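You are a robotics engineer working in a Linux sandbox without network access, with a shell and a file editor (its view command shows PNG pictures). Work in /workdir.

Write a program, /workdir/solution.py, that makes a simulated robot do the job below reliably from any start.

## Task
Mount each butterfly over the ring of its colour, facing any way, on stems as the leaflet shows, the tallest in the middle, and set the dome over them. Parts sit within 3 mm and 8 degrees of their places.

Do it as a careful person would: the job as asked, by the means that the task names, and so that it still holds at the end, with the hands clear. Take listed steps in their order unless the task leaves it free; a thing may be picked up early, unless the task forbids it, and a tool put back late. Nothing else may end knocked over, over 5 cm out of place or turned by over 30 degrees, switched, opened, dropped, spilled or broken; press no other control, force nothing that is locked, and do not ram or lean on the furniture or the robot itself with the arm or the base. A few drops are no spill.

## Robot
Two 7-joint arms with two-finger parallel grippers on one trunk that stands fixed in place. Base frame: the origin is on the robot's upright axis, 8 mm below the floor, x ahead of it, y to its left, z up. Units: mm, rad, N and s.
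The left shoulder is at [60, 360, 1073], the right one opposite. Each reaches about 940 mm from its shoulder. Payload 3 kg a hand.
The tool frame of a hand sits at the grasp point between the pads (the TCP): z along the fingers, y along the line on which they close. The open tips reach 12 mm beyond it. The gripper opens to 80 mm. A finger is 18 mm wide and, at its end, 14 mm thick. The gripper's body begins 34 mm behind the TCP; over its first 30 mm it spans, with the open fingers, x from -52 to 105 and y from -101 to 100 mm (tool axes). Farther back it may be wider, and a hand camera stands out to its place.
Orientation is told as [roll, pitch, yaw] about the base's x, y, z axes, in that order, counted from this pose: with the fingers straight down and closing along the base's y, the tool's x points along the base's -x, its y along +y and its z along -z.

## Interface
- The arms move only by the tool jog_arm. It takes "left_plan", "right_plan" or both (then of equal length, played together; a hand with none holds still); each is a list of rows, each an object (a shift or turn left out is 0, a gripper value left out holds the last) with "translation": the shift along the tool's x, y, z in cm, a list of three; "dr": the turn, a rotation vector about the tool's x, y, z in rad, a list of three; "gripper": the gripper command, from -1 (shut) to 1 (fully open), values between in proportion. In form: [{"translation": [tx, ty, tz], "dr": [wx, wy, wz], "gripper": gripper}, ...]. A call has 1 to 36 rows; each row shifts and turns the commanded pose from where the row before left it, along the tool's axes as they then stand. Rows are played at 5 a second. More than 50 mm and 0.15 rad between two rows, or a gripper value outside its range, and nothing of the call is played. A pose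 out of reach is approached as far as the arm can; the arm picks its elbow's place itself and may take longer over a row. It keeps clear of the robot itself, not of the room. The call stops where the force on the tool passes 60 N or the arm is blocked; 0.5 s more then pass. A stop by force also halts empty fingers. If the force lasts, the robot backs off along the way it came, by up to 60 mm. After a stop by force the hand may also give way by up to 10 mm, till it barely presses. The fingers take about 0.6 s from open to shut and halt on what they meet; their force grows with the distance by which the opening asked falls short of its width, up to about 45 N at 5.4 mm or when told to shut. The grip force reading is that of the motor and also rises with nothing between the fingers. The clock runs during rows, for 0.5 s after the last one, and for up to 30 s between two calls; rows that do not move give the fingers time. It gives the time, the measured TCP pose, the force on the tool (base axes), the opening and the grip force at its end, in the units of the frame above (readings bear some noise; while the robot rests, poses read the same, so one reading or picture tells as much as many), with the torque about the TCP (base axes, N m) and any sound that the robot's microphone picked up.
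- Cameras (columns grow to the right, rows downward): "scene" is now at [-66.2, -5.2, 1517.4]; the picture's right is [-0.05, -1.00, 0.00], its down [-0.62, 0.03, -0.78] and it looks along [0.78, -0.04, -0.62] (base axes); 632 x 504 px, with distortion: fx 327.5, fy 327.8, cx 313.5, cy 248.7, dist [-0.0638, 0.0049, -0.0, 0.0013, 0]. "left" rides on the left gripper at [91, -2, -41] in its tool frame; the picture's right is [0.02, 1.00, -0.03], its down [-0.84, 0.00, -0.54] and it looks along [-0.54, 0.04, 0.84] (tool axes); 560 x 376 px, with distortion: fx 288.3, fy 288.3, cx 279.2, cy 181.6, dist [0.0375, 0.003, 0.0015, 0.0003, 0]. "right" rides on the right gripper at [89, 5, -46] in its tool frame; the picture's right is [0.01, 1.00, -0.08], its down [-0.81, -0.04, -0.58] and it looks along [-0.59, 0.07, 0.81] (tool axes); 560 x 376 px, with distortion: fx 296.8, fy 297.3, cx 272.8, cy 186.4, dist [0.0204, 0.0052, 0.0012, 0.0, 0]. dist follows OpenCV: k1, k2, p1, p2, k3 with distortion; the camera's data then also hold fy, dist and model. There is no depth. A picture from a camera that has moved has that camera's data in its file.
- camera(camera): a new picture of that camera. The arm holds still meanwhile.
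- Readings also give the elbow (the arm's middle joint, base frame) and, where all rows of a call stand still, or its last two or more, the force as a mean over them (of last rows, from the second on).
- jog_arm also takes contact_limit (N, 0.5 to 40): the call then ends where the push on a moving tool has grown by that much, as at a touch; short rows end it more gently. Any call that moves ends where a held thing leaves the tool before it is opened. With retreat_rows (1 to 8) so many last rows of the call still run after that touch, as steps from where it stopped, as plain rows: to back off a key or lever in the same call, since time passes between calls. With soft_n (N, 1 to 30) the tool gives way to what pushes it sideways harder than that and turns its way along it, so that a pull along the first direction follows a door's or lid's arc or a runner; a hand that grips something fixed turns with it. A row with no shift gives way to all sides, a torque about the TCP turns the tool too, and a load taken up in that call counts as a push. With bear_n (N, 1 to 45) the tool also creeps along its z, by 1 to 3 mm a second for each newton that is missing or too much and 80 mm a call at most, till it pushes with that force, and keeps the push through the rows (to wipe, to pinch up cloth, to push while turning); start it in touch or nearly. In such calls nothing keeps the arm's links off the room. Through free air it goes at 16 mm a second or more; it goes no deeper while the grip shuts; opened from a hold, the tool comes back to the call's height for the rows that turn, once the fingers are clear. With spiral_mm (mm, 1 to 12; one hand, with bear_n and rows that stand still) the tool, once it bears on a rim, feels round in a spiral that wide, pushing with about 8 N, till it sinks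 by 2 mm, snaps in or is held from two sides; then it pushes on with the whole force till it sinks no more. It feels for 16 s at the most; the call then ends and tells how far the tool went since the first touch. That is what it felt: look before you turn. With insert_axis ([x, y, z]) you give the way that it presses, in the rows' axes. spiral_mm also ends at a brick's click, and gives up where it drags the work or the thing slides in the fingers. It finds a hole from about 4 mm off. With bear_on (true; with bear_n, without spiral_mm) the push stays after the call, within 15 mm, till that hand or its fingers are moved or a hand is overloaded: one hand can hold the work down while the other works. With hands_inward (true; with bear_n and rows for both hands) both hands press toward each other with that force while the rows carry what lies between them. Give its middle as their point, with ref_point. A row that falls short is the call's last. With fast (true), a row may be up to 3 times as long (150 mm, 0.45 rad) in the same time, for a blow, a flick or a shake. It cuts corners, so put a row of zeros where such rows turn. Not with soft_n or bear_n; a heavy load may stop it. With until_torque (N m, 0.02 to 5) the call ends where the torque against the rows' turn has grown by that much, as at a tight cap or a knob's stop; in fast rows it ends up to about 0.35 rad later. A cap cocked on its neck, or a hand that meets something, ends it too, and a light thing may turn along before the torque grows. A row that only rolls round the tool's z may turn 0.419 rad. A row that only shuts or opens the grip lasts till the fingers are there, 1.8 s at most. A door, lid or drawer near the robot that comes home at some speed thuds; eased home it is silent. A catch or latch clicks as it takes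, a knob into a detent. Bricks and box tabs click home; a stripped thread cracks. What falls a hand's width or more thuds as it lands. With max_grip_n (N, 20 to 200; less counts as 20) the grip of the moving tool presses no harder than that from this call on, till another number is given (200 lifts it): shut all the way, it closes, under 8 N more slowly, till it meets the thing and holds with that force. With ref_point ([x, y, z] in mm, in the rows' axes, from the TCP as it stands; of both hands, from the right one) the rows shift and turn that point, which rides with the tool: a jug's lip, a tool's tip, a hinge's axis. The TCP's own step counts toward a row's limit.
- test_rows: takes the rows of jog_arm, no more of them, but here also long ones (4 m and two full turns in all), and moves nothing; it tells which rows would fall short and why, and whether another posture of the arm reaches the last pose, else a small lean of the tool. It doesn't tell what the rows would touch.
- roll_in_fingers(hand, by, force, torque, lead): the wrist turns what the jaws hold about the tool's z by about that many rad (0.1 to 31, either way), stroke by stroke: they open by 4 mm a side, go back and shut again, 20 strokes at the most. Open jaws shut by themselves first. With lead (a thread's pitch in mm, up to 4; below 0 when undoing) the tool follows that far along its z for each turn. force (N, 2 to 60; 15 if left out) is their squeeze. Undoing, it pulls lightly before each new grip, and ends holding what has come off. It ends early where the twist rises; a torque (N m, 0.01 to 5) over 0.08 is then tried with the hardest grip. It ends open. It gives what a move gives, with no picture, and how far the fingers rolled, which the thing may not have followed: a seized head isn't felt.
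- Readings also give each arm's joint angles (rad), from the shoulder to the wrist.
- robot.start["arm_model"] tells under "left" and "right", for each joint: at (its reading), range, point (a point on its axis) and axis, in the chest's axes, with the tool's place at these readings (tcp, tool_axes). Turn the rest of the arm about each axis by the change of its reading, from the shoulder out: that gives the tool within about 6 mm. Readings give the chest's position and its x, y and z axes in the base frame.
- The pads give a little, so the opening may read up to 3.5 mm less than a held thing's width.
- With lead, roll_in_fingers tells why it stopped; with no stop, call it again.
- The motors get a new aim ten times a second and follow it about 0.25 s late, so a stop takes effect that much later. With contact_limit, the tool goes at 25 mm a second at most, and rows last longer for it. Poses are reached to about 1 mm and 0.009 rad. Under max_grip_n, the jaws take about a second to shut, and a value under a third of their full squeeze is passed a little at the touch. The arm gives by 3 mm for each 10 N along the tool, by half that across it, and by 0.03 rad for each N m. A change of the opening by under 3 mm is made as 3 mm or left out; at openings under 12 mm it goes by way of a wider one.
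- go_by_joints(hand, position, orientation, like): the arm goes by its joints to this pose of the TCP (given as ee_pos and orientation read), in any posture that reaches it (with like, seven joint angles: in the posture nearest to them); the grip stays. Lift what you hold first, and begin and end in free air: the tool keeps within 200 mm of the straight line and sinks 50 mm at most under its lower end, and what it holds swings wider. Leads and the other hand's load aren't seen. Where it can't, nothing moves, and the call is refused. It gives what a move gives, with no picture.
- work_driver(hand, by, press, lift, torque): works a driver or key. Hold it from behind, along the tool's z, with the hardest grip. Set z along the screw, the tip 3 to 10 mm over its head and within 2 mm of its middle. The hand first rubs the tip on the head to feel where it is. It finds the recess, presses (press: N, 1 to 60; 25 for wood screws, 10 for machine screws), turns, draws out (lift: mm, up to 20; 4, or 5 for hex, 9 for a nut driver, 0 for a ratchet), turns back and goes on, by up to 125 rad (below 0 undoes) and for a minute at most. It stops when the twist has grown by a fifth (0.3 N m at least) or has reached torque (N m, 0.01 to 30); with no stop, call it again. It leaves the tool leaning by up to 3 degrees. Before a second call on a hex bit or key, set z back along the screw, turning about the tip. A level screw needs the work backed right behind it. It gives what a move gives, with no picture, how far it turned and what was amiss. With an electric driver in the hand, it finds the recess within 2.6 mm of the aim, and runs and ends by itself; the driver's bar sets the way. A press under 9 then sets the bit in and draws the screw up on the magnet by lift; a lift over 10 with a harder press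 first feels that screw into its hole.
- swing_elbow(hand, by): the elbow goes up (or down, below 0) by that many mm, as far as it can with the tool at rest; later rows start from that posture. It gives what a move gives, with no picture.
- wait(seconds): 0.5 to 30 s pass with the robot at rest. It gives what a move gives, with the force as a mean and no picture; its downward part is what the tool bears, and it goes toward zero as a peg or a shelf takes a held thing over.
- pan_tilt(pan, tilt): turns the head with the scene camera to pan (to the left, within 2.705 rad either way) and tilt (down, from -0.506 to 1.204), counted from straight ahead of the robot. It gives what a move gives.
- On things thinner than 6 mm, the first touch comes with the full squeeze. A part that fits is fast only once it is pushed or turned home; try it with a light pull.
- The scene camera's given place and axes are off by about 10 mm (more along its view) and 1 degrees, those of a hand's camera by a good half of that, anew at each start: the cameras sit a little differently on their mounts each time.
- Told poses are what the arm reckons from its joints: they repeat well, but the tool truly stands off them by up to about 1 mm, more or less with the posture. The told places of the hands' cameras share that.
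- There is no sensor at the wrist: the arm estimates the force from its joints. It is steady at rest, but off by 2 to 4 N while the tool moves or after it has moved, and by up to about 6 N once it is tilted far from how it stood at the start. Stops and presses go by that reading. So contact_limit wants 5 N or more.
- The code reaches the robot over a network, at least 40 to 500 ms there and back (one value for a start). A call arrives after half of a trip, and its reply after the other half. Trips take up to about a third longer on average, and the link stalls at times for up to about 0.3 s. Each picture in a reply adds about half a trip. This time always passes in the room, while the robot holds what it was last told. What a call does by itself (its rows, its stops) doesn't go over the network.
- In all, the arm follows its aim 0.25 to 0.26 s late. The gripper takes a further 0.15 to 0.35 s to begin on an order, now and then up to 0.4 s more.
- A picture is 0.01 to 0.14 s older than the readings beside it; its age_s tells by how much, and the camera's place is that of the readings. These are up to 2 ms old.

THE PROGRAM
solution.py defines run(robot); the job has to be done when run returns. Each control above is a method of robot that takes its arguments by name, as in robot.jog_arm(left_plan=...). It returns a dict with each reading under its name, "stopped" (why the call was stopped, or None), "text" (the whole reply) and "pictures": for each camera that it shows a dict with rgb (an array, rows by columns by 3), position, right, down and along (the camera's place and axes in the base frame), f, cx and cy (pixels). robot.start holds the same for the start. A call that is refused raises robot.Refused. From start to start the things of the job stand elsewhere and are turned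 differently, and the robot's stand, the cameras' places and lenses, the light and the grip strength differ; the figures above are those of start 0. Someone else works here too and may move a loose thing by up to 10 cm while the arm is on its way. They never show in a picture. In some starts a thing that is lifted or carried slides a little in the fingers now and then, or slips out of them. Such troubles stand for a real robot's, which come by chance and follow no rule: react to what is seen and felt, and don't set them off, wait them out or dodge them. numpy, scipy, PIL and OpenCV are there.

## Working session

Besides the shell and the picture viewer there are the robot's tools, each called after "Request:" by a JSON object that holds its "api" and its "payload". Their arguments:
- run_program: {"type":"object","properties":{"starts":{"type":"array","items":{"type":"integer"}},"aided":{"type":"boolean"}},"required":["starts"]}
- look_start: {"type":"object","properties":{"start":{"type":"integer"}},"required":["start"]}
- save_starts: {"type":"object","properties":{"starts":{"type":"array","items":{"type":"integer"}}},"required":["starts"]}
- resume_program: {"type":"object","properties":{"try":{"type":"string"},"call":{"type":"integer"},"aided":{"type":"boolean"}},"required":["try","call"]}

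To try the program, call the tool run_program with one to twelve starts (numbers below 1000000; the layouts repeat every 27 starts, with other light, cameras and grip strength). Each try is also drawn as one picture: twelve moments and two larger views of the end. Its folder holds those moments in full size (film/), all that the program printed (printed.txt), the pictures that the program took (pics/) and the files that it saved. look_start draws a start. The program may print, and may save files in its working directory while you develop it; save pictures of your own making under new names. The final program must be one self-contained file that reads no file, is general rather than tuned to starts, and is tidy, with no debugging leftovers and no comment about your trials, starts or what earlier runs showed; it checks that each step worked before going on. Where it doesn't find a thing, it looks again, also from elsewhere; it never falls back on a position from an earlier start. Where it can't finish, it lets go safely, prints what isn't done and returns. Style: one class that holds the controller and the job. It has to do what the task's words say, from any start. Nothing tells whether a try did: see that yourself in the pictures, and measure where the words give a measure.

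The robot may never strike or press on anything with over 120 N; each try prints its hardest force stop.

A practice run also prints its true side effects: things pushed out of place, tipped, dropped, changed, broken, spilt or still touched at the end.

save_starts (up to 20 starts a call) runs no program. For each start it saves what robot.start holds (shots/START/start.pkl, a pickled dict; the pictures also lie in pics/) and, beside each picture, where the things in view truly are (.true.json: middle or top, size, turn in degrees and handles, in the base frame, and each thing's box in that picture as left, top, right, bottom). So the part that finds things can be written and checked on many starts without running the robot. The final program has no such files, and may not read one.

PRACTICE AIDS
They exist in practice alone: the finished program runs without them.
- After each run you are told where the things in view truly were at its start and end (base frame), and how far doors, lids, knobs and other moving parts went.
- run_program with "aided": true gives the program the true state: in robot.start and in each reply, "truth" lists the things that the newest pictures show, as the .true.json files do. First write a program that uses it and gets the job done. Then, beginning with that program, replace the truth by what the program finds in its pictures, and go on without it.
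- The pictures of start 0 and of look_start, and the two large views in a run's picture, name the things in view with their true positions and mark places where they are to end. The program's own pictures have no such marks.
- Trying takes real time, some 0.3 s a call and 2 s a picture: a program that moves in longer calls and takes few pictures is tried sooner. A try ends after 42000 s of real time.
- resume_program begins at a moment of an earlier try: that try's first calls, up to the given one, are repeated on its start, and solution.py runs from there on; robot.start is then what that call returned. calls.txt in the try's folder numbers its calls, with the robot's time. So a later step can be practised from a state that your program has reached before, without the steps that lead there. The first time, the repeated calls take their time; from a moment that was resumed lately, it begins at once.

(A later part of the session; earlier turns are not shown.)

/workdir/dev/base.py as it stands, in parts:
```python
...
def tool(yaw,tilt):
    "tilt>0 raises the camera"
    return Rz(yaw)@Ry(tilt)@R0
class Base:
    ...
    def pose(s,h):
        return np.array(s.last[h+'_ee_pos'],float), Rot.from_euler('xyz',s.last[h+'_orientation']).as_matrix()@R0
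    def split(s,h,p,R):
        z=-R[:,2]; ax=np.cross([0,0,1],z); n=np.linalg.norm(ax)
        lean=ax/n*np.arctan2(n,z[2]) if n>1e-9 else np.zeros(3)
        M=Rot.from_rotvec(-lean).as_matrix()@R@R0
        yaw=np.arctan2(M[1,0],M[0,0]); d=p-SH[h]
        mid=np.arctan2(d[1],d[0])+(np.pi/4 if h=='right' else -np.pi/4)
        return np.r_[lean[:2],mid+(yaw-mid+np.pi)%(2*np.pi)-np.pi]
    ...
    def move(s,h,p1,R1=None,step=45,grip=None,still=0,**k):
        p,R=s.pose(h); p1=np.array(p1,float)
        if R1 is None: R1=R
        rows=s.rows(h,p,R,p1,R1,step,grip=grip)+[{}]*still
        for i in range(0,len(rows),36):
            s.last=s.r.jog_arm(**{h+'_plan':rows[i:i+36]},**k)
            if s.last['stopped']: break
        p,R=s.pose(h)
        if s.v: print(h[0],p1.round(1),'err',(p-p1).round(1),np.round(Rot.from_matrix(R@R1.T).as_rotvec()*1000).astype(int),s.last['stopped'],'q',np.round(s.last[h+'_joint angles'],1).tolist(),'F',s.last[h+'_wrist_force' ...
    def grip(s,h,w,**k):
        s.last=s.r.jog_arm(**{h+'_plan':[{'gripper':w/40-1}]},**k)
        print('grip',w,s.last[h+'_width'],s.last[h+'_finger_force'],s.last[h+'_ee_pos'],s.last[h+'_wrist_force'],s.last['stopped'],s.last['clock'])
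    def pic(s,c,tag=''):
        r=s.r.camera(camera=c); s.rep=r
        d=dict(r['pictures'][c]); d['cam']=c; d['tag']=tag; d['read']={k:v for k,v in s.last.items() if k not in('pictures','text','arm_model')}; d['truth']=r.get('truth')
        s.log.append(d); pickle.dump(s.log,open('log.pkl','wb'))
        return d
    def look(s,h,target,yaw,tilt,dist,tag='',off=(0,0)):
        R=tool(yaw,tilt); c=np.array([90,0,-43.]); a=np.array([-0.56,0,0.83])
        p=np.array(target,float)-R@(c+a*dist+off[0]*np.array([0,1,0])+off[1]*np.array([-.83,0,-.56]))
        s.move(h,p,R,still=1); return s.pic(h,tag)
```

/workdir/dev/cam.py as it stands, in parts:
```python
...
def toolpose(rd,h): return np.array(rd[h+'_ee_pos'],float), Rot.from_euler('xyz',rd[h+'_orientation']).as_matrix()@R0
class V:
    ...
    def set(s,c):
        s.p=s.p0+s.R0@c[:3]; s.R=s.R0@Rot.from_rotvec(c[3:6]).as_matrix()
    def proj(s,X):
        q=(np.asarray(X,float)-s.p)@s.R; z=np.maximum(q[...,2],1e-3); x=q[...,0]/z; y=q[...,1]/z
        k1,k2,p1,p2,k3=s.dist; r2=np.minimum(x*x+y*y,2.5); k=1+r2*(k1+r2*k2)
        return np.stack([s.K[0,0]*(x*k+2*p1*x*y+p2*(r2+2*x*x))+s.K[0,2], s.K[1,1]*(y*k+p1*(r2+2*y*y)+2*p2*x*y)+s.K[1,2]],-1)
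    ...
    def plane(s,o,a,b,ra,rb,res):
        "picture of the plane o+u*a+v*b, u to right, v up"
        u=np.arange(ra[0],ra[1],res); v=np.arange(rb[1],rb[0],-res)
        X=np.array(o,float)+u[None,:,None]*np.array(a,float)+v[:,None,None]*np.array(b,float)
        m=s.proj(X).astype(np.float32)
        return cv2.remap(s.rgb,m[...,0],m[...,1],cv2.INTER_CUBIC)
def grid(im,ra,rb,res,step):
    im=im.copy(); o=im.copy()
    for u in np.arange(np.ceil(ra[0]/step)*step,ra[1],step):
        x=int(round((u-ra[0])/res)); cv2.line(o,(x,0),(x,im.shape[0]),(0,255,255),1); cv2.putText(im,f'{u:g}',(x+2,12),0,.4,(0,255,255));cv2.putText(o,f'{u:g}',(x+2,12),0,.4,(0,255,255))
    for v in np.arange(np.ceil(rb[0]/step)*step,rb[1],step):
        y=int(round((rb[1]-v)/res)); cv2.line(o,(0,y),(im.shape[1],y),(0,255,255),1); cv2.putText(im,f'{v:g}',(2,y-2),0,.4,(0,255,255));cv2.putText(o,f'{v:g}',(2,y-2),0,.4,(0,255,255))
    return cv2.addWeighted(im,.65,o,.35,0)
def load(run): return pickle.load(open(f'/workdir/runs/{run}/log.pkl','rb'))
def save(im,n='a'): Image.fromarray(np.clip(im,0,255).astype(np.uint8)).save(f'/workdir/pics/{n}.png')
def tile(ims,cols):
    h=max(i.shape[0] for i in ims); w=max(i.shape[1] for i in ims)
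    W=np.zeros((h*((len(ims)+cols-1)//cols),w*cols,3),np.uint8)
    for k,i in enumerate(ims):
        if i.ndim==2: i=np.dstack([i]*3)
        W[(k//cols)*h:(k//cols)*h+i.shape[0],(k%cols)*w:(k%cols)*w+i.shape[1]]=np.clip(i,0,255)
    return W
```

View /workdir/pics/a.png

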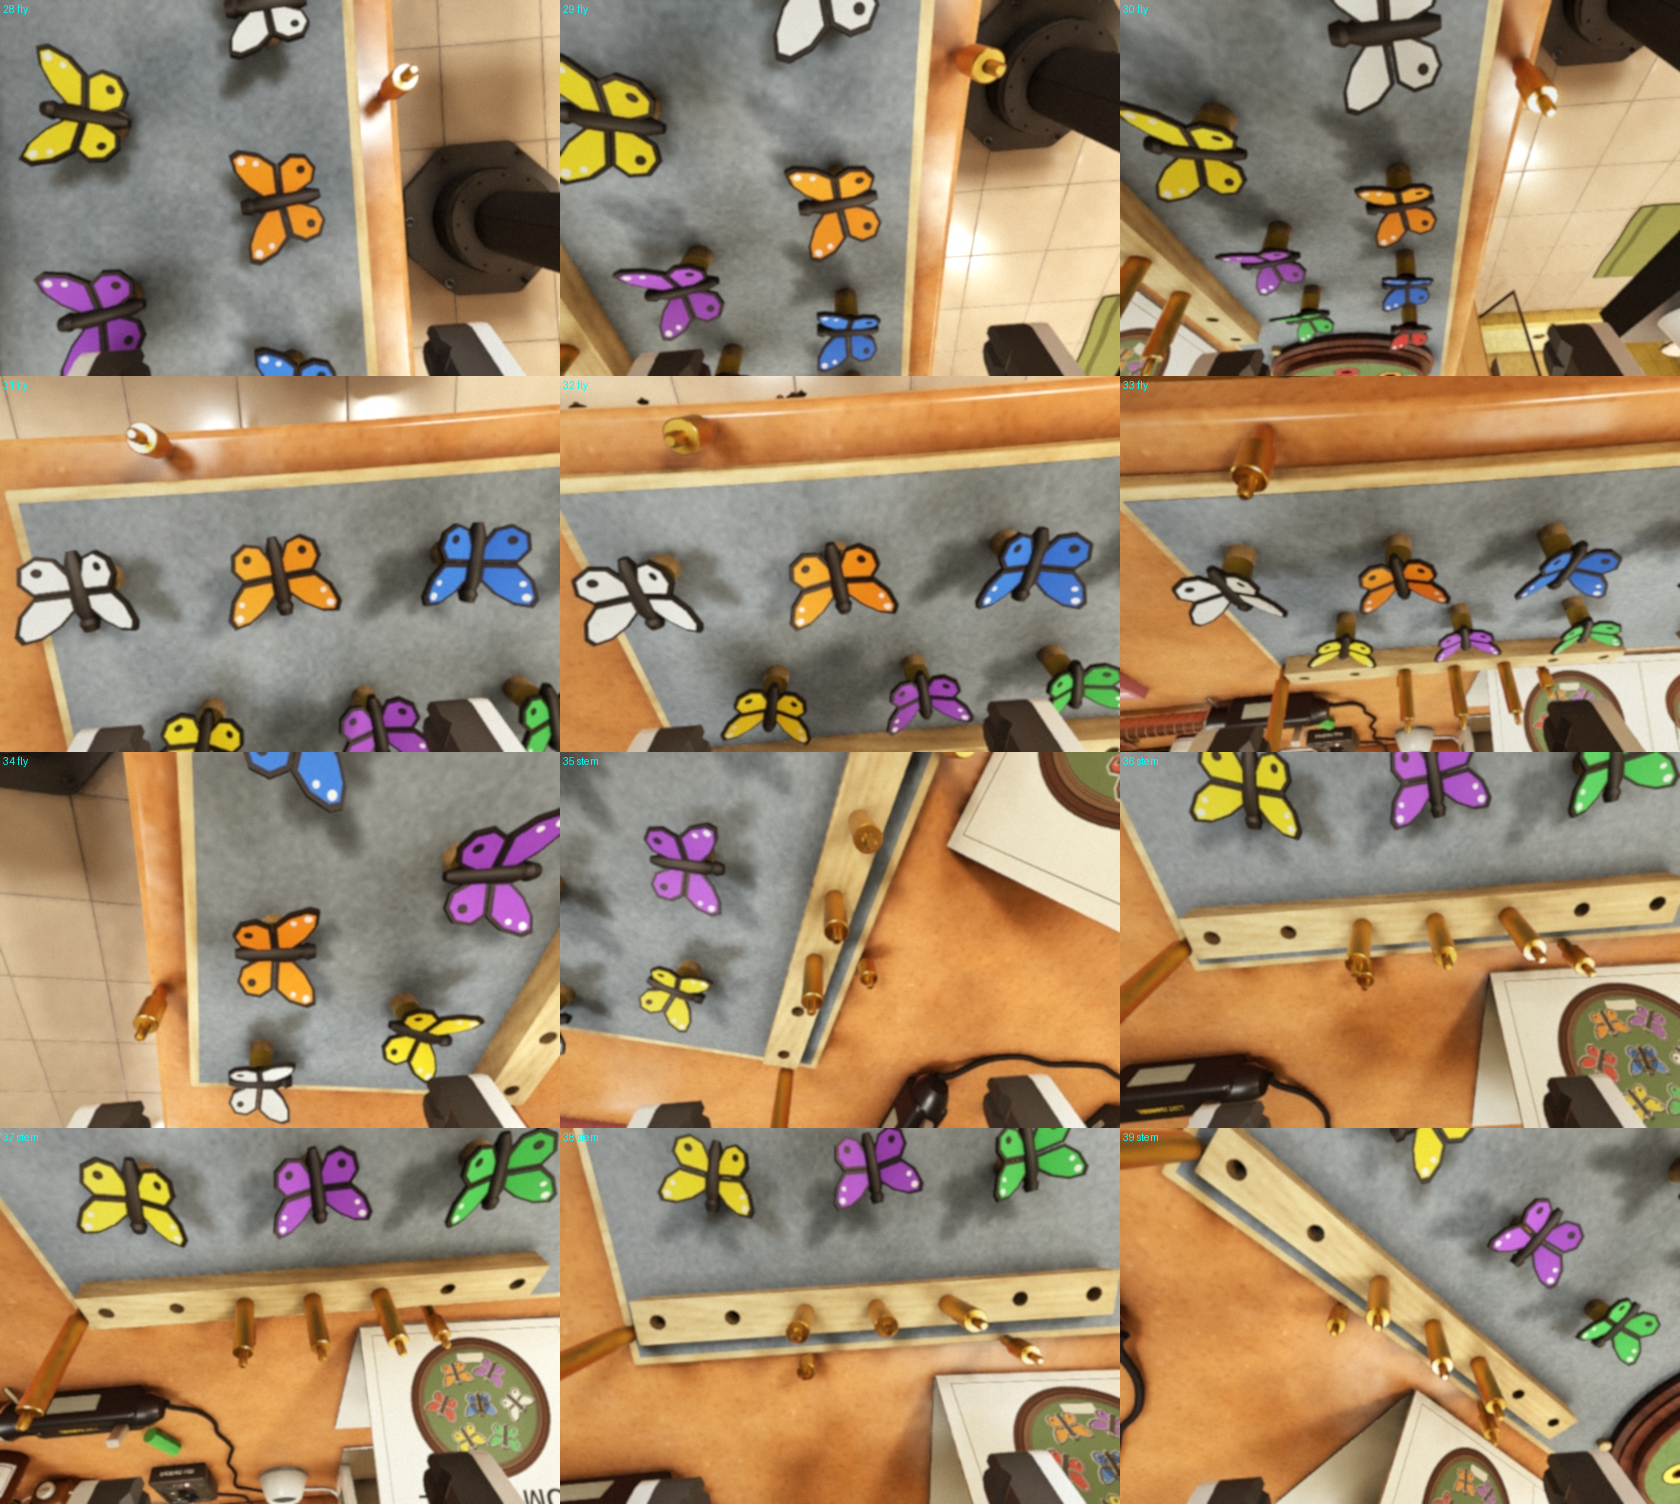

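```bash
cd /workdir/dev; cat > truth.py <<'E'
import json,glob,numpy as np
def things(s):
    T={}
    for f in glob.glob(f'/workdir/shots/{s}/pics/*.true.json'):
        for t in json.load(open(f))['things']:
            if 'size' in t: T[(t['name'],tuple(t['centre']))]=t
    return list(T.values())
if __name__=='__main__':
    np.set_printoptions(suppress=True,precision=2,linewidth=170)
    D={};rel=[]
    for s in range(1,28):
        T=things(s); g=lambda n:[t for t in T if n in t['name']]
        dm=g('dome')[0]; sc=(dm['size'][0]+dm['size'][2])/(169.2+143.9)
        if g('plinth'): sc=(g('plinth')[0]['size'][0]+dm['size'][0]+dm['size'][2])/(188+169.2+143.9)
        for t in T: D.setdefault(t['name'],[]).append(np.array(t['size'])/sc)
        if not g('plinth'): continue
        P=g('plinth')[0]; top=P['foot_top_z'][1]; foot=P['foot_top_z'][0]
        D.setdefault('flyfoot-mat',[]).append([(g('enamel')[0]['foot_top_z'][0]-foot)/sc])
        a=np.radians(P['yaw']+90); R=np.array([[np.cos(a),-np.sin(a)],[np.sin(a),np.cos(a)]])
        f=lambda t:(np.array(t['centre'][:2])-P['centre'][:2])@R/sc
        print(s,round(sc,3),round(np.degrees(a)),'dome',f(dm).round().astype(int),' '.join(f"{t['name'][0]}({f(t)[0]:.0f},{f(t)[1]:.0f},{t['foot_top_z'][0]-foot:.0f})" for t in g('stem')))
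        B=np.array(sorted([f(t).tolist() for t in g('enamel')],key=lambda x:x[1]))
        if len(B)==7: rel.append(B)
    for k,v in D.items(): print(k,np.mean(v,0),np.std(v,0))
    print(np.mean(rel,0).T,np.std(rel,0).T)
    for s in (15,42,69,23,50,77):
        print([t for t in things(s) if t['tilt']==90])
E
python3 truth.py; python3 -c "
from cam import *
L=load('007_start21')
ra=(-100,100)
save(tile([grid(V(L[i]).plane([658,165,864],[0,-1,0],[1,0,0],ra,ra,.25),ra,ra,.25,20) for i in (11,4)],2))
"
```

```text
1 1.024 -10 dome [-21 307] t(-52,116,0) m(75,-393,2) s(125,-350,-12) m(77,-224,2) s(10,-432,-12) m(77,-266,2) s(76,-309,2)
3 1.022 -7 dome [-26 253] t(80,-266,2) m(81,-392,2) s(-123,111,-12) m(38,-165,0) s(31,-406,0) m(80,-309,2) s(56,-213,0)
4 1.01 0 dome [-28 254] t(76,-393,2) m(77,-266,2) s(-121,-269,-11) m(54,-224,0) s(114,-294,-11) m(76,-309,2) s(-119,-38,-11)
5 1.0 -12 dome [ 27 306] t(80,-223,2) m(63,-393,0) s(110,-223,0) m(81,-265,2) s(62,-449,-11) m(81,-308,2) s(120,-306,-11)
6 0.964 -4 dome [ 29 285] t(53,-216,0) m(51,-113,0) s(62,-398,0) m(63,-255,0) s(131,-332,-11) m(58,-288,0) s(115,-471,-11)
7 0.972 13 dome [ -7 291] t(56,-320,0) m(100,-131,0) s(91,-461,-11) m(77,-267,2) s(75,-393,2) m(49,-230,0) s(-123,12,-11)
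9 1.034 -9 dome [ -6 279] t(60,-242,0) m(63,-412,0) s(-114,-208,-11) m(80,-265,2) s(123,-347,-11) m(39,-112,0) s(55,-307,0)
10 1.03 13 dome [ 57 315] t(51,-131,0) m(82,-392,2) s(-115,-232,-12) m(81,-265,2) s(60,-211,0) m(81,-308,2) s(55,-251,0)
11 1.036 -6 dome [ 57 304] t(9,-120,0) m(79,-393,2) s(79,-224,2) m(79,-265,2) s(-108,-152,0) m(79,-308,2) s(52,-221,0)
12 0.964 15 dome [ 10 293] t(76,-393,2) m(58,-271,0) s(-130,-301,-11) m(34,-147,0) s(131,-286,-11) m(77,-309,2) s(57,-213,0)
13 1.036 -3 dome [-26 240] t(79,-223,2) m(80,-391,2) s(99,-175,0) m(80,-307,2) s(-117,-290,-12) m(80,-265,2) s(48,-192,0)
14 1.0 -14 dome [ -3 293] t(78,-265,2) m(55,-402,0) s(58,-109,0) m(78,-223,2) s(72,-445,-11) m(78,-307,2) s(125,-313,-11)
15 1.04 3 dome [-28 270] t(55,-262,0) m(58,-390,0) s(80,-444,-15) m(80,-223,2) s(-105,-275,0) m(80,-308,2) s(-8,-420,0)
16 1.012 -8 dome [ 21 226] t(77,-267,2) m(49,-391,0) s(29,-150,0) m(57,-243,0) s(16,-390,0) m(77,-309,2) s(-117,-76,-11)
17 1.012 -14 dome [ 48 308] t(79,-308,2) m(79,-267,2) s(-121,7,-11) m(-17,-150,0) s(78,-224,2) m(16,-417,0) s(53,-387,0)
19 0.994 -11 dome [-30 301] t(77,-267,2) m(76,-393,2) s(-3,-120,0) m(78,-225,2) s(107,-147,0) m(77,-309,2) s(-120,-73,-11)
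20 0.994 1 dome [  2 292] t(78,-266,2) m(78,-393,2) s(55,-302,0) m(-50,132,0) s(-15,-444,-11) m(78,-224,2) s(-48,-459,-11)
21 0.99 0 dome [  4 259] t(87,-412,0) m(80,-223,2) s(-124,-355,-12) m(80,-266,2) s(109,-180,0) m(80,-308,2) s(116,-310,-12)
22 1.036 -14 dome [-54 295] t(80,-223,2) m(82,-392,2) s(-8,-140,0) m(81,-264,2) s(-105,-444,-12) m(81,-307,2) s(127,-272,-12)
23 0.964 -10 dome [ 50 316] t(79,-307,2) m(59,-390,0) s(-99,119,0) m(79,-223,2) s(164,-251,-13) m(57,-279,0) s(-123,-185,-11)
24 1.006 -9 dome [ 11 287] t(79,-223,2) m(60,-385,0) s(53,-300,0) m(79,-265,2) s(116,-453,-12) m(-102,-184,0) s(58,-160,0)
26 0.994 10 dome [-17 269] t(55,-399,0) m(80,-224,2) s(-101,-262,0) m(80,-266,2) s(100,-439,-12) m(60,-303,0) s(-116,-357,-12)
27 0.984 -11 dome [-48 329] t(79,-265,1) m(73,-419,0) s(-122,-140,-12) m(79,-223,1) s(131,-396,-12) m(-4,-145,0) s(78,-308,1)
tall brass stem [11.51 11.51 83.46] [0.31 0.31 0.36]
enamel butterfly [45.62 32.59 23.44] [0.28 0.31 0.3 ]
medium brass stem [11.51 11.51 60.42] [0.31 0.31 0.28]
short brass stem [11.51 11.51 37.39] [0.3  0.3  0.27]
display dome [169.12 169.12 143.95] [0.22 0.22 0.24]
butterfly plinth [188.03 188.03  23.06] [0.25 0.25 0.24]
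flyfoot-mat [7.74] [0.36]
[[ -68.63    5.09  -68.81    5.14  -68.97    4.91  -69.04]
 [-384.85 -345.61 -306.27 -266.65 -227.45 -188.26 -148.8 ]] [[2.06 1.96 1.78 1.47 1.26 1.03 0.81]
 [0.64 0.47 0.58 0.49 0.56 0.48 0.55]]
[{'name': 'short brass stem', 'centre': [772.0, -274.0, 818.0], 'size': [12.0, 12.0, 39.0], 'yaw': 14.0, 'tilt': 90, 'foot_top_z': [809.0, 826.0]}]
[{'name': 'short brass stem', 'centre': [761.0, -274.0, 818.0], 'size': [12.0, 12.0, 39.0], 'yaw': 7.0, 'tilt': 90, 'foot_top_z': [809.0, 826.0]}]
[{'name': 'short brass stem', 'centre': [768.0, -278.0, 818.0], 'size': [12.0, 12.0, 39.0], 'yaw': 7.0, 'tilt': 90, 'foot_top_z': [809.0, 826.0], 'box': [33, 279, 56, 287]}]
[{'name': 'short brass stem', 'centre': [905.0, -239.0, 819.0], 'size': [11.0, 11.0, 36.0], 'yaw': -96.0, 'tilt': 90, 'foot_top_z': [811.0, 826.0], 'box': [67, 255, 78, 270]}]
[{'name': 'short brass stem', 'centre': [915.0, -241.0, 819.0], 'size': [11.0, 11.0, 36.0], 'yaw': -96.0, 'tilt': 90, 'foot_top_z': [811.0, 826.0], 'box': [94, 267, 103, 281]}]
[{'name': 'short brass stem', 'centre': [943.0, -237.0, 819.0], 'size': [11.0, 11.0, 36.0], 'yaw': -89.0, 'tilt': 90, 'foot_top_z': [811.0, 826.0], 'box': [7, 347, 17, 362]}]
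```

View /workdir/pics/a.png

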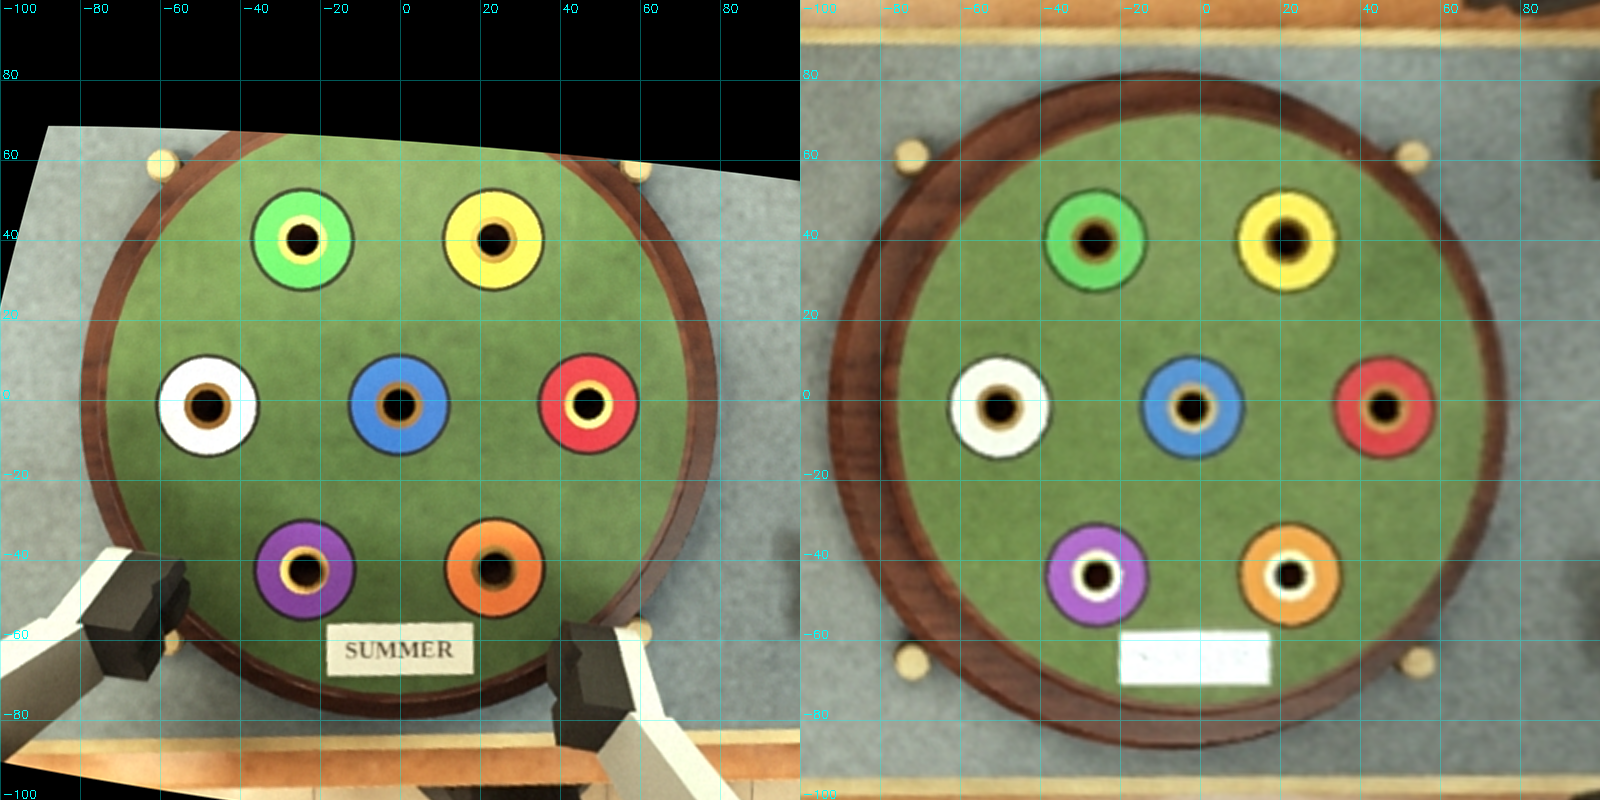

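```bash
cd /workdir/dev; cat > t1.py <<'E'
from cam import *
from scipy.optimize import least_squares
np.set_printoptions(suppress=True,precision=2,linewidth=170)
L=load('007_start21')
Vs=[V(d) for d in L if d['tag']=='plinth']
def rings(q):
    x,y,z,a,s=q
    t=a+np.radians([30,90,150,210,270,330])
    return np.vstack([[x,y,z],np.c_[x+48*s*np.cos(t),y+48*s*np.sin(t),np.full(6,z)]])
def measure(v,c):
    g=v.rgb.astype(np.float32).mean(2); c=c.copy()
    t=np.linspace(0,2*np.pi,40,endpoint=False); n=np.c_[np.cos(t),np.sin(t),0*t]
    for span in (4,2.5,1.8):
        r=np.linspace(12.4-span,12.4+span,41)
        m=v.proj(c+n[:,None]*r[None,:,None]).astype(np.float32)
        if m.min()<1 or m[...,0].max()>558 or m[...,1].max()>374: return None
        P=cv2.remap(g,m[...,0],m[...,1],cv2.INTER_CUBIC); P=cv2.GaussianBlur(P,(7,1),1.5)
        k=np.clip(P.argmin(1),1,39); i=np.arange(40); a,b,cc=P[i,k-1],P[i,k],P[i,k+1]
        rr=r[k]+(r[1]-r[0])*np.clip(.5*(a-cc)/np.maximum(a-2*b+cc,1e-6),-1,1)
        A=np.c_[n[:,:2],np.ones(40)]; w=np.ones(40)
        for _ in range(6):
            x=np.linalg.lstsq(A*w[:,None],rr*w,rcond=None)[0]; e=rr-A@x; w=1/np.sqrt(1+(e/.2)**2)
        c[:2]+=x[:2]
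    if np.mean(abs(e)<.4)<.9: return None
    return v.proj(c)
q0=np.array([657,166.5,864,0,.99]); x=np.r_[q0,np.zeros(6)]
for it in range(2):
    M=[(v,k,measure(v,c)) for v in Vs for k,c in enumerate(rings(x[:5]))]; M=[m for m in M if m[2] is not None]
    def res(x,M):
        for v in Vs: v.set(x[5:])
        R=rings(x[:5]); return np.r_[np.concatenate([v.proj(R[k])-u for v,k,u in M]),x[5:8]/20,x[8:]/.03]
    r=least_squares(res,x,args=(M,),x_scale='jac'); x=r.x
    print(len(M),x[:3],x[3:5].tolist(),x[5:8],x[8:]*1000,r.fun.std())
res(x,M)
for v in Vs:
    e=np.array([v.proj(rings(x[:5])[k])-u for w,k,u in M if w is v]); print(len(e),e.mean(0),e.std(0), 'cam in tool',(lambda p,R:(R.T@(v.p0-p),Rot.from_matrix(R.T@v.R0).as_rotvec()*1000))(*toolpose(v.d['read'],'left')))
for sub in [(0,2,4,7),(1,5,8,10),(0,4,7),(3,2,6,11),(7,8,9,10,11)]:
    r=least_squares(res,x,args=([m for m in M if any(m[0] is Vs[i] for i in sub)],),x_scale='jac'); y=r.x; print(sub,y[:3],y[4].round(4),y[5:8],y[8:]*1000,r.fun.std())
E
python3 t1.py
```

```text
83 [657.41 165.69 862.81] [0.006224577921225668, 1.0288690710045194] [-1.86 -1.51 -3.76] [-9.29 14.45 -0.54] 0.16068262498494057
83 [657.41 165.69 862.8 ] [0.0062189768048716895, 1.0288884585151756] [-1.88 -1.53 -3.76] [-9.33 14.51 -0.52] 0.16019112941608782
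7 [-0.15 -0.09] [0.04 0.09] cam in tool (array([ 91.77,   5.87, -47.22]), array([-528.87, -514.01, 1436.4 ]))
7 [ 0.24 -0.25] [0.09 0.05] cam in tool (array([ 92.03,   5.87, -47.91]), array([-529.43, -515.51, 1434.21]))
7 [-0.24  0.01] [0.03 0.03] cam in tool (array([ 91.97,   5.86, -47.08]), array([-530.27, -513.33, 1436.46]))
7 [0.15 0.28] [0.03 0.03] cam in tool (array([ 92.03,   5.77, -47.21]), array([-529.17, -513.46, 1436.53]))
7 [-0.28  0.02] [0.04 0.05] cam in tool (array([ 91.87,   6.3 , -47.32]), array([-527.93, -514.88, 1434.81]))
7 [0.22 0.09] [0.04 0.06] cam in tool (array([ 91.89,   6.26, -46.67]), array([-528.15, -515.91, 1435.36]))
7 [-0.07 -0.09] [0.03 0.03] cam in tool (array([ 91.75,   6.2 , -47.32]), array([-529.17, -513.3 , 1435.21]))
7 [-0.01 -0.03] [0.05 0.07] cam in tool (array([ 92.26,   5.74, -47.34]), array([-528.58, -515.6 , 1434.36]))
6 [-0.13  0.04] [0.02 0.02] cam in tool (array([ 91.92,   5.91, -47.25]), array([-529.53, -514.77, 1434.54]))
7 [0.04 0.02] [0.08 0.09] cam in tool (array([ 92.08,   5.78, -46.81]), array([-530.46, -514.8 , 1436.44]))
7 [ 0.04 -0.1 ] [0.03 0.04] cam in tool (array([ 91.7 ,   6.02, -47.27]), array([-530.09, -514.65, 1436.14]))
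7 [0.12 0.09] [0.05 0.08] cam in tool (array([ 91.77,   6.3 , -47.35]), array([-527.22, -514.41, 1434.69]))
(0, 2, 4, 7) [657.4  165.66 863.09] 1.0296 [-1.24 -1.69 -4.05] [-10.57  10.91   0.22] 0.09272623715211065
(1, 5, 8, 10) [657.47 165.72 863.16] 1.0282 [-1.06 -2.46 -3.99] [-12.15  11.42   7.13] 0.1005547794671476
(0, 4, 7) [657.39 165.71 863.15] 1.0269 [-1.52 -1.74 -3.65] [-10.86  11.94   2.71] 0.09742275782141063
(3, 2, 6, 11) [657.19 165.71 862.8 ] 1.0249 [-1.74 -1.14 -3.07] [-8.08 13.28  1.47] 0.09797522129263035
(7, 8, 9, 10, 11) [655.57 164.81 858.67] 1.0278 [-0.86 -0.16  0.78] [-8.57 14.1   0.26] 0.08588588665121087
```

```bash
cd /workdir; cat > solution.py <<'E'
import sys; sys.path.insert(0,'/workdir/dev')
from base import *
def run(robot):
    b=Base(robot); b.v=False
    b.move('right',[450,-450,1150],tool(0,0))
    B=[590,17,862]
    b.move('left',[590,30,1000],tool(0,0))
    for yaw,tilt,d in [(0,-0.75,175),(0,-0.3,135),(0,0.1,105),(0,0.55,95),(-1.57,0.55,95),(-1.57,0.1,105),(-1.57,-0.35,150),(-3.14,0.1,105)]:
        b.look('left',B,yaw,tilt,d,'fly')
        p,R=b.pose('left'); b.move('left',p+[0,0,70],R)
    S=[745,-40,880]
    b.move('left',[650,0,1000],tool(-1.57,0))
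    for yaw,tilt,d in [(-1.57,0,130),(-0.8,-0.3,150),(0,0,130),(0,-0.35,160)]:
        b.look('left',S,yaw,tilt,d,'stem')
    b.move('left',[580,165,1000],tool(0,0))
    b.look('left',[640,165,855],0,-0.75,190,'plinth')
    b.move('left',[580,165,1080],tool(0,0))
    D=[662,421,970]
    for yaw,tilt,d in [(0,0,130),(0,-0.6,170),(-1.57,-0.3,150),(-3.14,0.55,130)]:
        b.look('left',D,yaw,tilt,d,'dome')
    b.move('left',[600,100,1050],tool(0,0))
    b.v=True
    R=tool(0,0)
    b.move('left',[737,-56,960],R,grip=30)
    b.move('left',[737,-56,890],R,step=10,still=1)
    b.pic('left','grasp')
    b.grip('left',0); b.pic('left','grasp')
    b.move('left',[737,-56,893],R,step=1,still=2)
    b.move('left',[737,-56,960],R,step=10,still=1); b.pic('left','grasp')
    b.move('left',[657.4,165.7,960],R,still=1)
    b.move('left',[657.4,165.7,916],R,step=10,still=1); b.pic('left','grasp')
E
```

```text
(no output)
```

Request:
{"api": "run_program", "payload": {"starts": [21], "aided": true}}

```text
start 21: the program ran to its end; ended at 112 s after 62 calls; force stops 0; side effects: none; picture: runs/008_start21/film.png
truly, at the start (base frame, mm): tall brass stem middle [744.0, -243.0, 882.0], turned 173.0 degrees; enamel butterfly middle [590.0, -60.0, 860.0], turned -95.0 degrees; medium brass stem middle [737.0, -56.0, 873.0], turned 11.0 degrees; enamel butterfly middle [590.0, 17.0, 860.0], turned -98.0 degrees; short brass stem middle [535.0, -186.0, 848.0], turned -91.0 degrees; enamel butterfly middle [664.0, -177.0, 860.0], turned -104.0 degrees; medium brass stem middle [737.0, -98.0, 873.0], turned 133.0 degrees; enamel butterfly middle [663.0, -21.0, 860.0], turned -77.0 degrees; short brass stem middle [766.0, -13.0, 859.0], turned 31.0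 degrees; enamel butterfly middle [591.0, -216.0, 860.0], turned -87.0 degrees; medium brass stem middle [737.0, -140.0, 873.0], turned 103.0 degrees; enamel butterfly middle [664.0, -99.0, 860.0], turned -81.0 degrees; short brass stem middle [773.0, -142.0, 848.0], turned -11.0 degrees; enamel butterfly middle [591.0, -139.0, 860.0], turned -83.0 degrees; display dome middle [662.0, 421.0, 912.0], turned -174.0 degrees; butterfly plinth middle [658.0, 165.0, 852.0], turned -90.0 degrees
truly, at the end (base frame, mm): tall brass stem middle [744.0, -243.0, 882.0], turned 173.0 degrees; enamel butterfly middle [590.0, -60.0, 860.0], turned -95.0 degrees; medium brass stem middle [737.0, -56.0, 873.0], turned 11.0 degrees; enamel butterfly middle [590.0, 17.0, 860.0], turned -98.0 degrees; short brass stem middle [535.0, -186.0, 848.0], turned -91.0 degrees; enamel butterfly middle [664.0, -177.0, 860.0], turned -104.0 degrees; medium brass stem middle [737.0, -98.0, 873.0], turned 133.0 degrees; enamel butterfly middle [663.0, -21.0, 860.0], turned -67.0 degrees; short brass stem middle [766.0, -13.0, 859.0], turned 31.0 degrees; enamel butterfly middle [591.0, -216.0, 860.0], turned -87.0 degrees; medium brass stem middle [737.0, -140.0, 873.0], turned 103.0 degrees; enamel butterfly middle [664.0, -99.0, 860.0], turned -81.0 degrees; short brass stem middle [773.0, -142.0, 848.0], turned -11.0 degrees; enamel butterfly middle [591.0, -139.0, 860.0], turned -83.0 degrees; display dome middle [662.0, 421.0, 912.0], turned -174.0 degrees; butterfly plinth middle [658.0, 165.0, 852.0], turned -90.0 degrees
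l [737. -56. 960.] err [-50.7  60.1  34.1] [-7  2  0] None q [2.9, -1.3, -1.6, 1.3, -1.3, 1.6, 1.0] F [-0.2, 1.3, 0.3] t 75.1
l [737. -56. 890.] err [-51.1  59.9 103.9] [-7  2  0] None q [2.9, -1.3, -1.6, 1.3, -1.3, 1.6, 1.0] F [-0.3, 0.8, 2.0] t 76.1
grip 0 0.0 22.5 [685.9, 3.6, 993.8] [-0.2, 0.9, 1.9] None 77.6
l [737. -56. 893.] err [ 21.9 101.8  40.2] [-61 -46 207] None q [2.9, -1.5, -1.6, 1.2, -1.5, 1.5, 1.1] F [-1.5, 1.3, 2.5] t 106.7
l [737. -56. 960.] err [ 21.9 101.8 -26.7] [-61 -46 207] None q [2.9, -1.5, -1.6, 1.2, -1.5, 1.5, 1.1] F [-1.5, 1.3, 2.5] t 107.6
l [657.4 165.7 960. ] err [0.8 1.2 0. ] [-7 -4  2] None q [2.4, -1.4, -1.5, 1.8, -1.4, 1.6, 1.0] F [0.6, 0.8, 1.5] t 109.5
l [657.4 165.7 916. ] err [-0.7 -0.2 -0.7] [ 3  0 -7] None q [2.4, -1.4, -1.6, 1.8, -1.4, 1.6, 1.0] F [-1.5, 0.9, 1.0] t 111.5
```

```bash
cd /workdir/dev; python3 -c "
from cam import *
L=load('008_start21')
C=np.array([-1.88,-1.53,-3.76,-9.33e-3,14.51e-3,-0.52e-3])
out=[]
def face(v,o,ra,rb,res,st):
    d=np.array(o,float)-v.p; d[2]=0; d/=np.linalg.norm(d)
    return grid(v.plane(o,[d[1],-d[0],0],[0,0,1],ra,rb,res),ra,rb,res,st)
ra=(-28,28)
a=np.radians(-8); f=np.array([np.cos(a),np.sin(a),0]); r=np.array([np.sin(a),-np.cos(a),0])
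out.append(grid(V(L[3],C).plane([590,17,864],r,f,ra,(-22,22),.1),ra,(-22,22),.1,5))
out.append(face(V(L[0],C),[590,17,848],ra,(-14,30),.1,5))
out.append(face(V(L[6],C),[590,17,848],ra,(-14,30),.1,5))
out.append(face(V(L[11],C),[737,-56,843],(-45,45),(-5,66),.16,10))
out.append(face(V(L[12],C),[657.4,165.7,863],(45,101),(-30,14),.1,5))
out.append(face(V(L[14],C),[662,421,983],ra,(-36,8),.1,5))
out.append(L[12]['rgb'][::-1,::-1]);out.append(L[14]['rgb'][::-1,::-1]);out.append(L[15]['rgb'][::-1,::-1])
save(tile(out,3))
for d in L: print(d['tag'],np.round(d['read']['left_joint angles'],1),d['position'])
"
```

```text
fly [ 0.9  0.2 -0.3  2.3 -1.5  0.4  2.1] [414.6  24.3 903.1]
fly [ 0.7  0.3 -0.1  2.1 -0.3  0.5  0.9] [482.4  22.6 950.2]
fly [0.5 0.6 0.  1.7 0.  1.  0.5] [538.9  23.9 958.2]
fly [0.4 1.  0.1 1.  0.2 1.6 0.5] [586.4  21.8 961.6]
fly [ 0.6  0.8  0.2  1.3 -0.5  1.4 -0.6] [596.6  20.2 961.1]
fly [ 0.4  0.6  0.3  1.7 -0.3  0.9 -0.8] [596.1  68.4 959.6]
fly [ 0.   0.3  0.5  2.1  0.3  0.6 -1.3] [594.9 141.6 952.5]
fly [ 0.1  0.4  0.5  2.1 -0.4  0.7 -2.2] [641.3   9.3 958.8]
stem [ 0.5  1.1  0.3  0.6 -0.3  1.4 -1. ] [750.   34.5 992.5]
stem [ 0.3  0.7  0.2  1.4 -0.1  0.7 -0.3] [666.7  50.4 977.5]
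stem [ 0.5  1.2  0.   0.4 -0.   1.5  0.5] [668.1 -29.7 991.6]
stem [ 0.6  0.6 -0.1  1.5 -0.2  0.7  0.7] [612.1 -32.6 978. ]
plinth [ 1.6  0.4 -1.1  2.7  0.2 -0.3  0.5] [450.  170.6 901. ]
dome [ 2.1 -0.5 -2.1  1.8 -0.4  1.1  0.2] [ 586.5  427.3 1081.8]
dome [ 1.  -0.3 -1.1  2.5 -0.7  0.2  0.4] [ 500.   425.9 1034.8]
dome [ 1.8 -0.9 -1.7  1.8 -0.6  1.3 -1.3] [ 669.   541.2 1067.8]
dome [ 1.4 -0.9 -1.5  2.4 -1.5  0.8 -2.3] [ 666.3  415.1 1104.9]
grasp [ 2.9 -1.3 -1.6  1.3 -1.3  1.6  1. ] [ 594.3   10.3 1041.1]
grasp [ 2.9 -1.3 -1.6  1.3 -1.3  1.6  1. ] [ 594.2   10.2 1041.1]
grasp [ 2.9 -1.5 -1.6  1.2 -1.5  1.5  1.1] [665.1  35.2 976.6]
grasp [ 2.4 -1.4 -1.6  1.8 -1.4  1.6  1. ] [564.9 172.1 962.8]
```

View /workdir/pics/a.png

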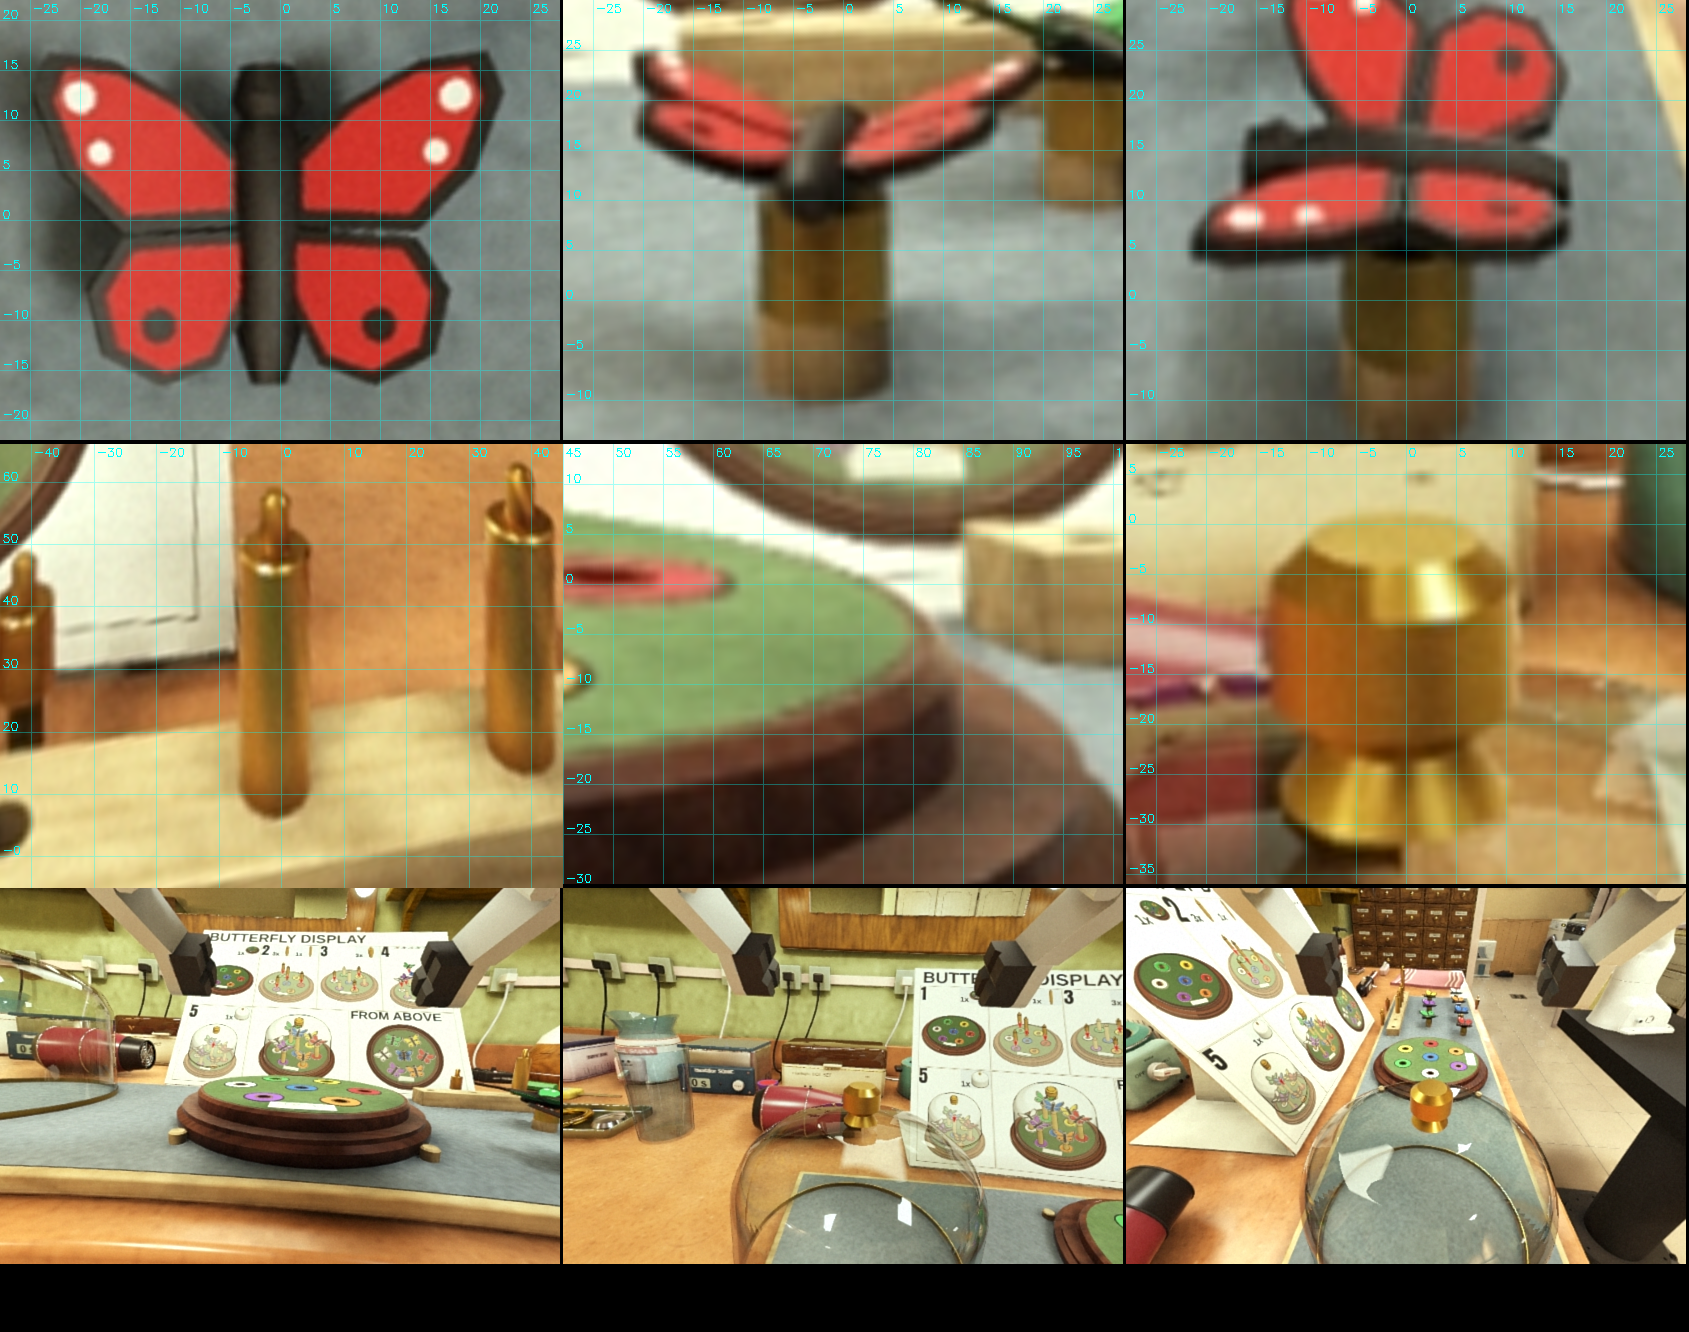

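```bash
cd /workdir; cat > solution.py <<'E'
import sys; sys.path.insert(0,'/workdir/dev')
from base import *
def run(robot):
    b=Base(robot)
    R=tool(-0.5,-0.25); h='left'
    def ex(): print('   ',[l for l in b.last['text'].split('\n') if not l.startswith(('left_','right_','chest','head','clock','left joints'))])
    b.move(h,[736.7,-55,960],R,grip=30)
    b.move(h,[736.7,-55,890],R,step=10,still=1)
    b.pic(h,'grasp')
    b.grip(h,0); b.pic(h,'grasp')
    b.move(h,[736.7,-55,893],R,step=1,still=2)
    b.move(h,[736.7,-55,960],R,step=10,still=1); b.pic(h,'grasp')
    H=np.array([657.4,165.7,0])
    b.move(h,H+[0,0,960],R,still=1)
    for off in [(0,0),(0,0.8),(0,1.6),(0,2.6),(1.6,0),(0,0)]:
        o=np.r_[off,0]; print('OFF',off)
        b.move(h,H+o+[0,0,916],R,step=10,still=2)
        if off==(0,0): b.pic(h,'grasp')
        for z in (910,907,903,900,898,896):
            b.move(h,H+o+[0,0,z],R,step=2,still=2,contact_limit=12)
            if b.last['stopped'] or abs(b.last['left_wrist_force'][2])>10: ex(); break
    b.pic(h,'grasp')
    b.grip(h,25)
    b.move(h,H+[0,0,960],R,step=15,still=1); b.pic(h,'grasp')
    R=tool(-1.57-0.14,0); B=np.array([590,18.2,0])
    b.move(h,B+[0,0,960],R,grip=44)
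    b.move(h,B+[0,0,869],R,step=10,still=1); b.pic(h,'grasp')
    b.grip(h,0,max_grip_n=20);b.move(h,B+[0,0,869],R,step=10,still=2); b.pic(h,'grasp'); print(b.last['left_width'],b.last['left_finger_force'])
    b.move(h,B+[0,0,872],R,step=1,still=2)
    b.move(h,B+[0,0,960],R,step=15,still=1); b.pic(h,'grasp')
    b.move(h,H+[0,0,960],R,still=1)
    for off in [(0,0),(0,0.8),(0,1.6),(0,2.6),(1.6,0),(0,0)]:
        o=np.r_[off,0]; print('OFF',off)
        b.move(h,H+o+[0,0,938],R,step=10,still=2)
        if off==(0,0): b.pic(h,'grasp')
        for z in (931,928,925,922,920,918):
            b.move(h,H+o+[0,0,z],R,step=2,still=2,contact_limit=12)
            if b.last['stopped'] or abs(b.last['left_wrist_force'][2])>8: ex(); break
    b.pic(h,'grasp')
    b.grip(h,44)
    b.move(h,H+[0,0,980],R,step=15,still=1); b.pic(h,'grasp')
E
sed -i "s/,'q',np.round(s.last\[h+'_joint angles'\],1).tolist()//" dev/base.py
```

```text
(no output)
```

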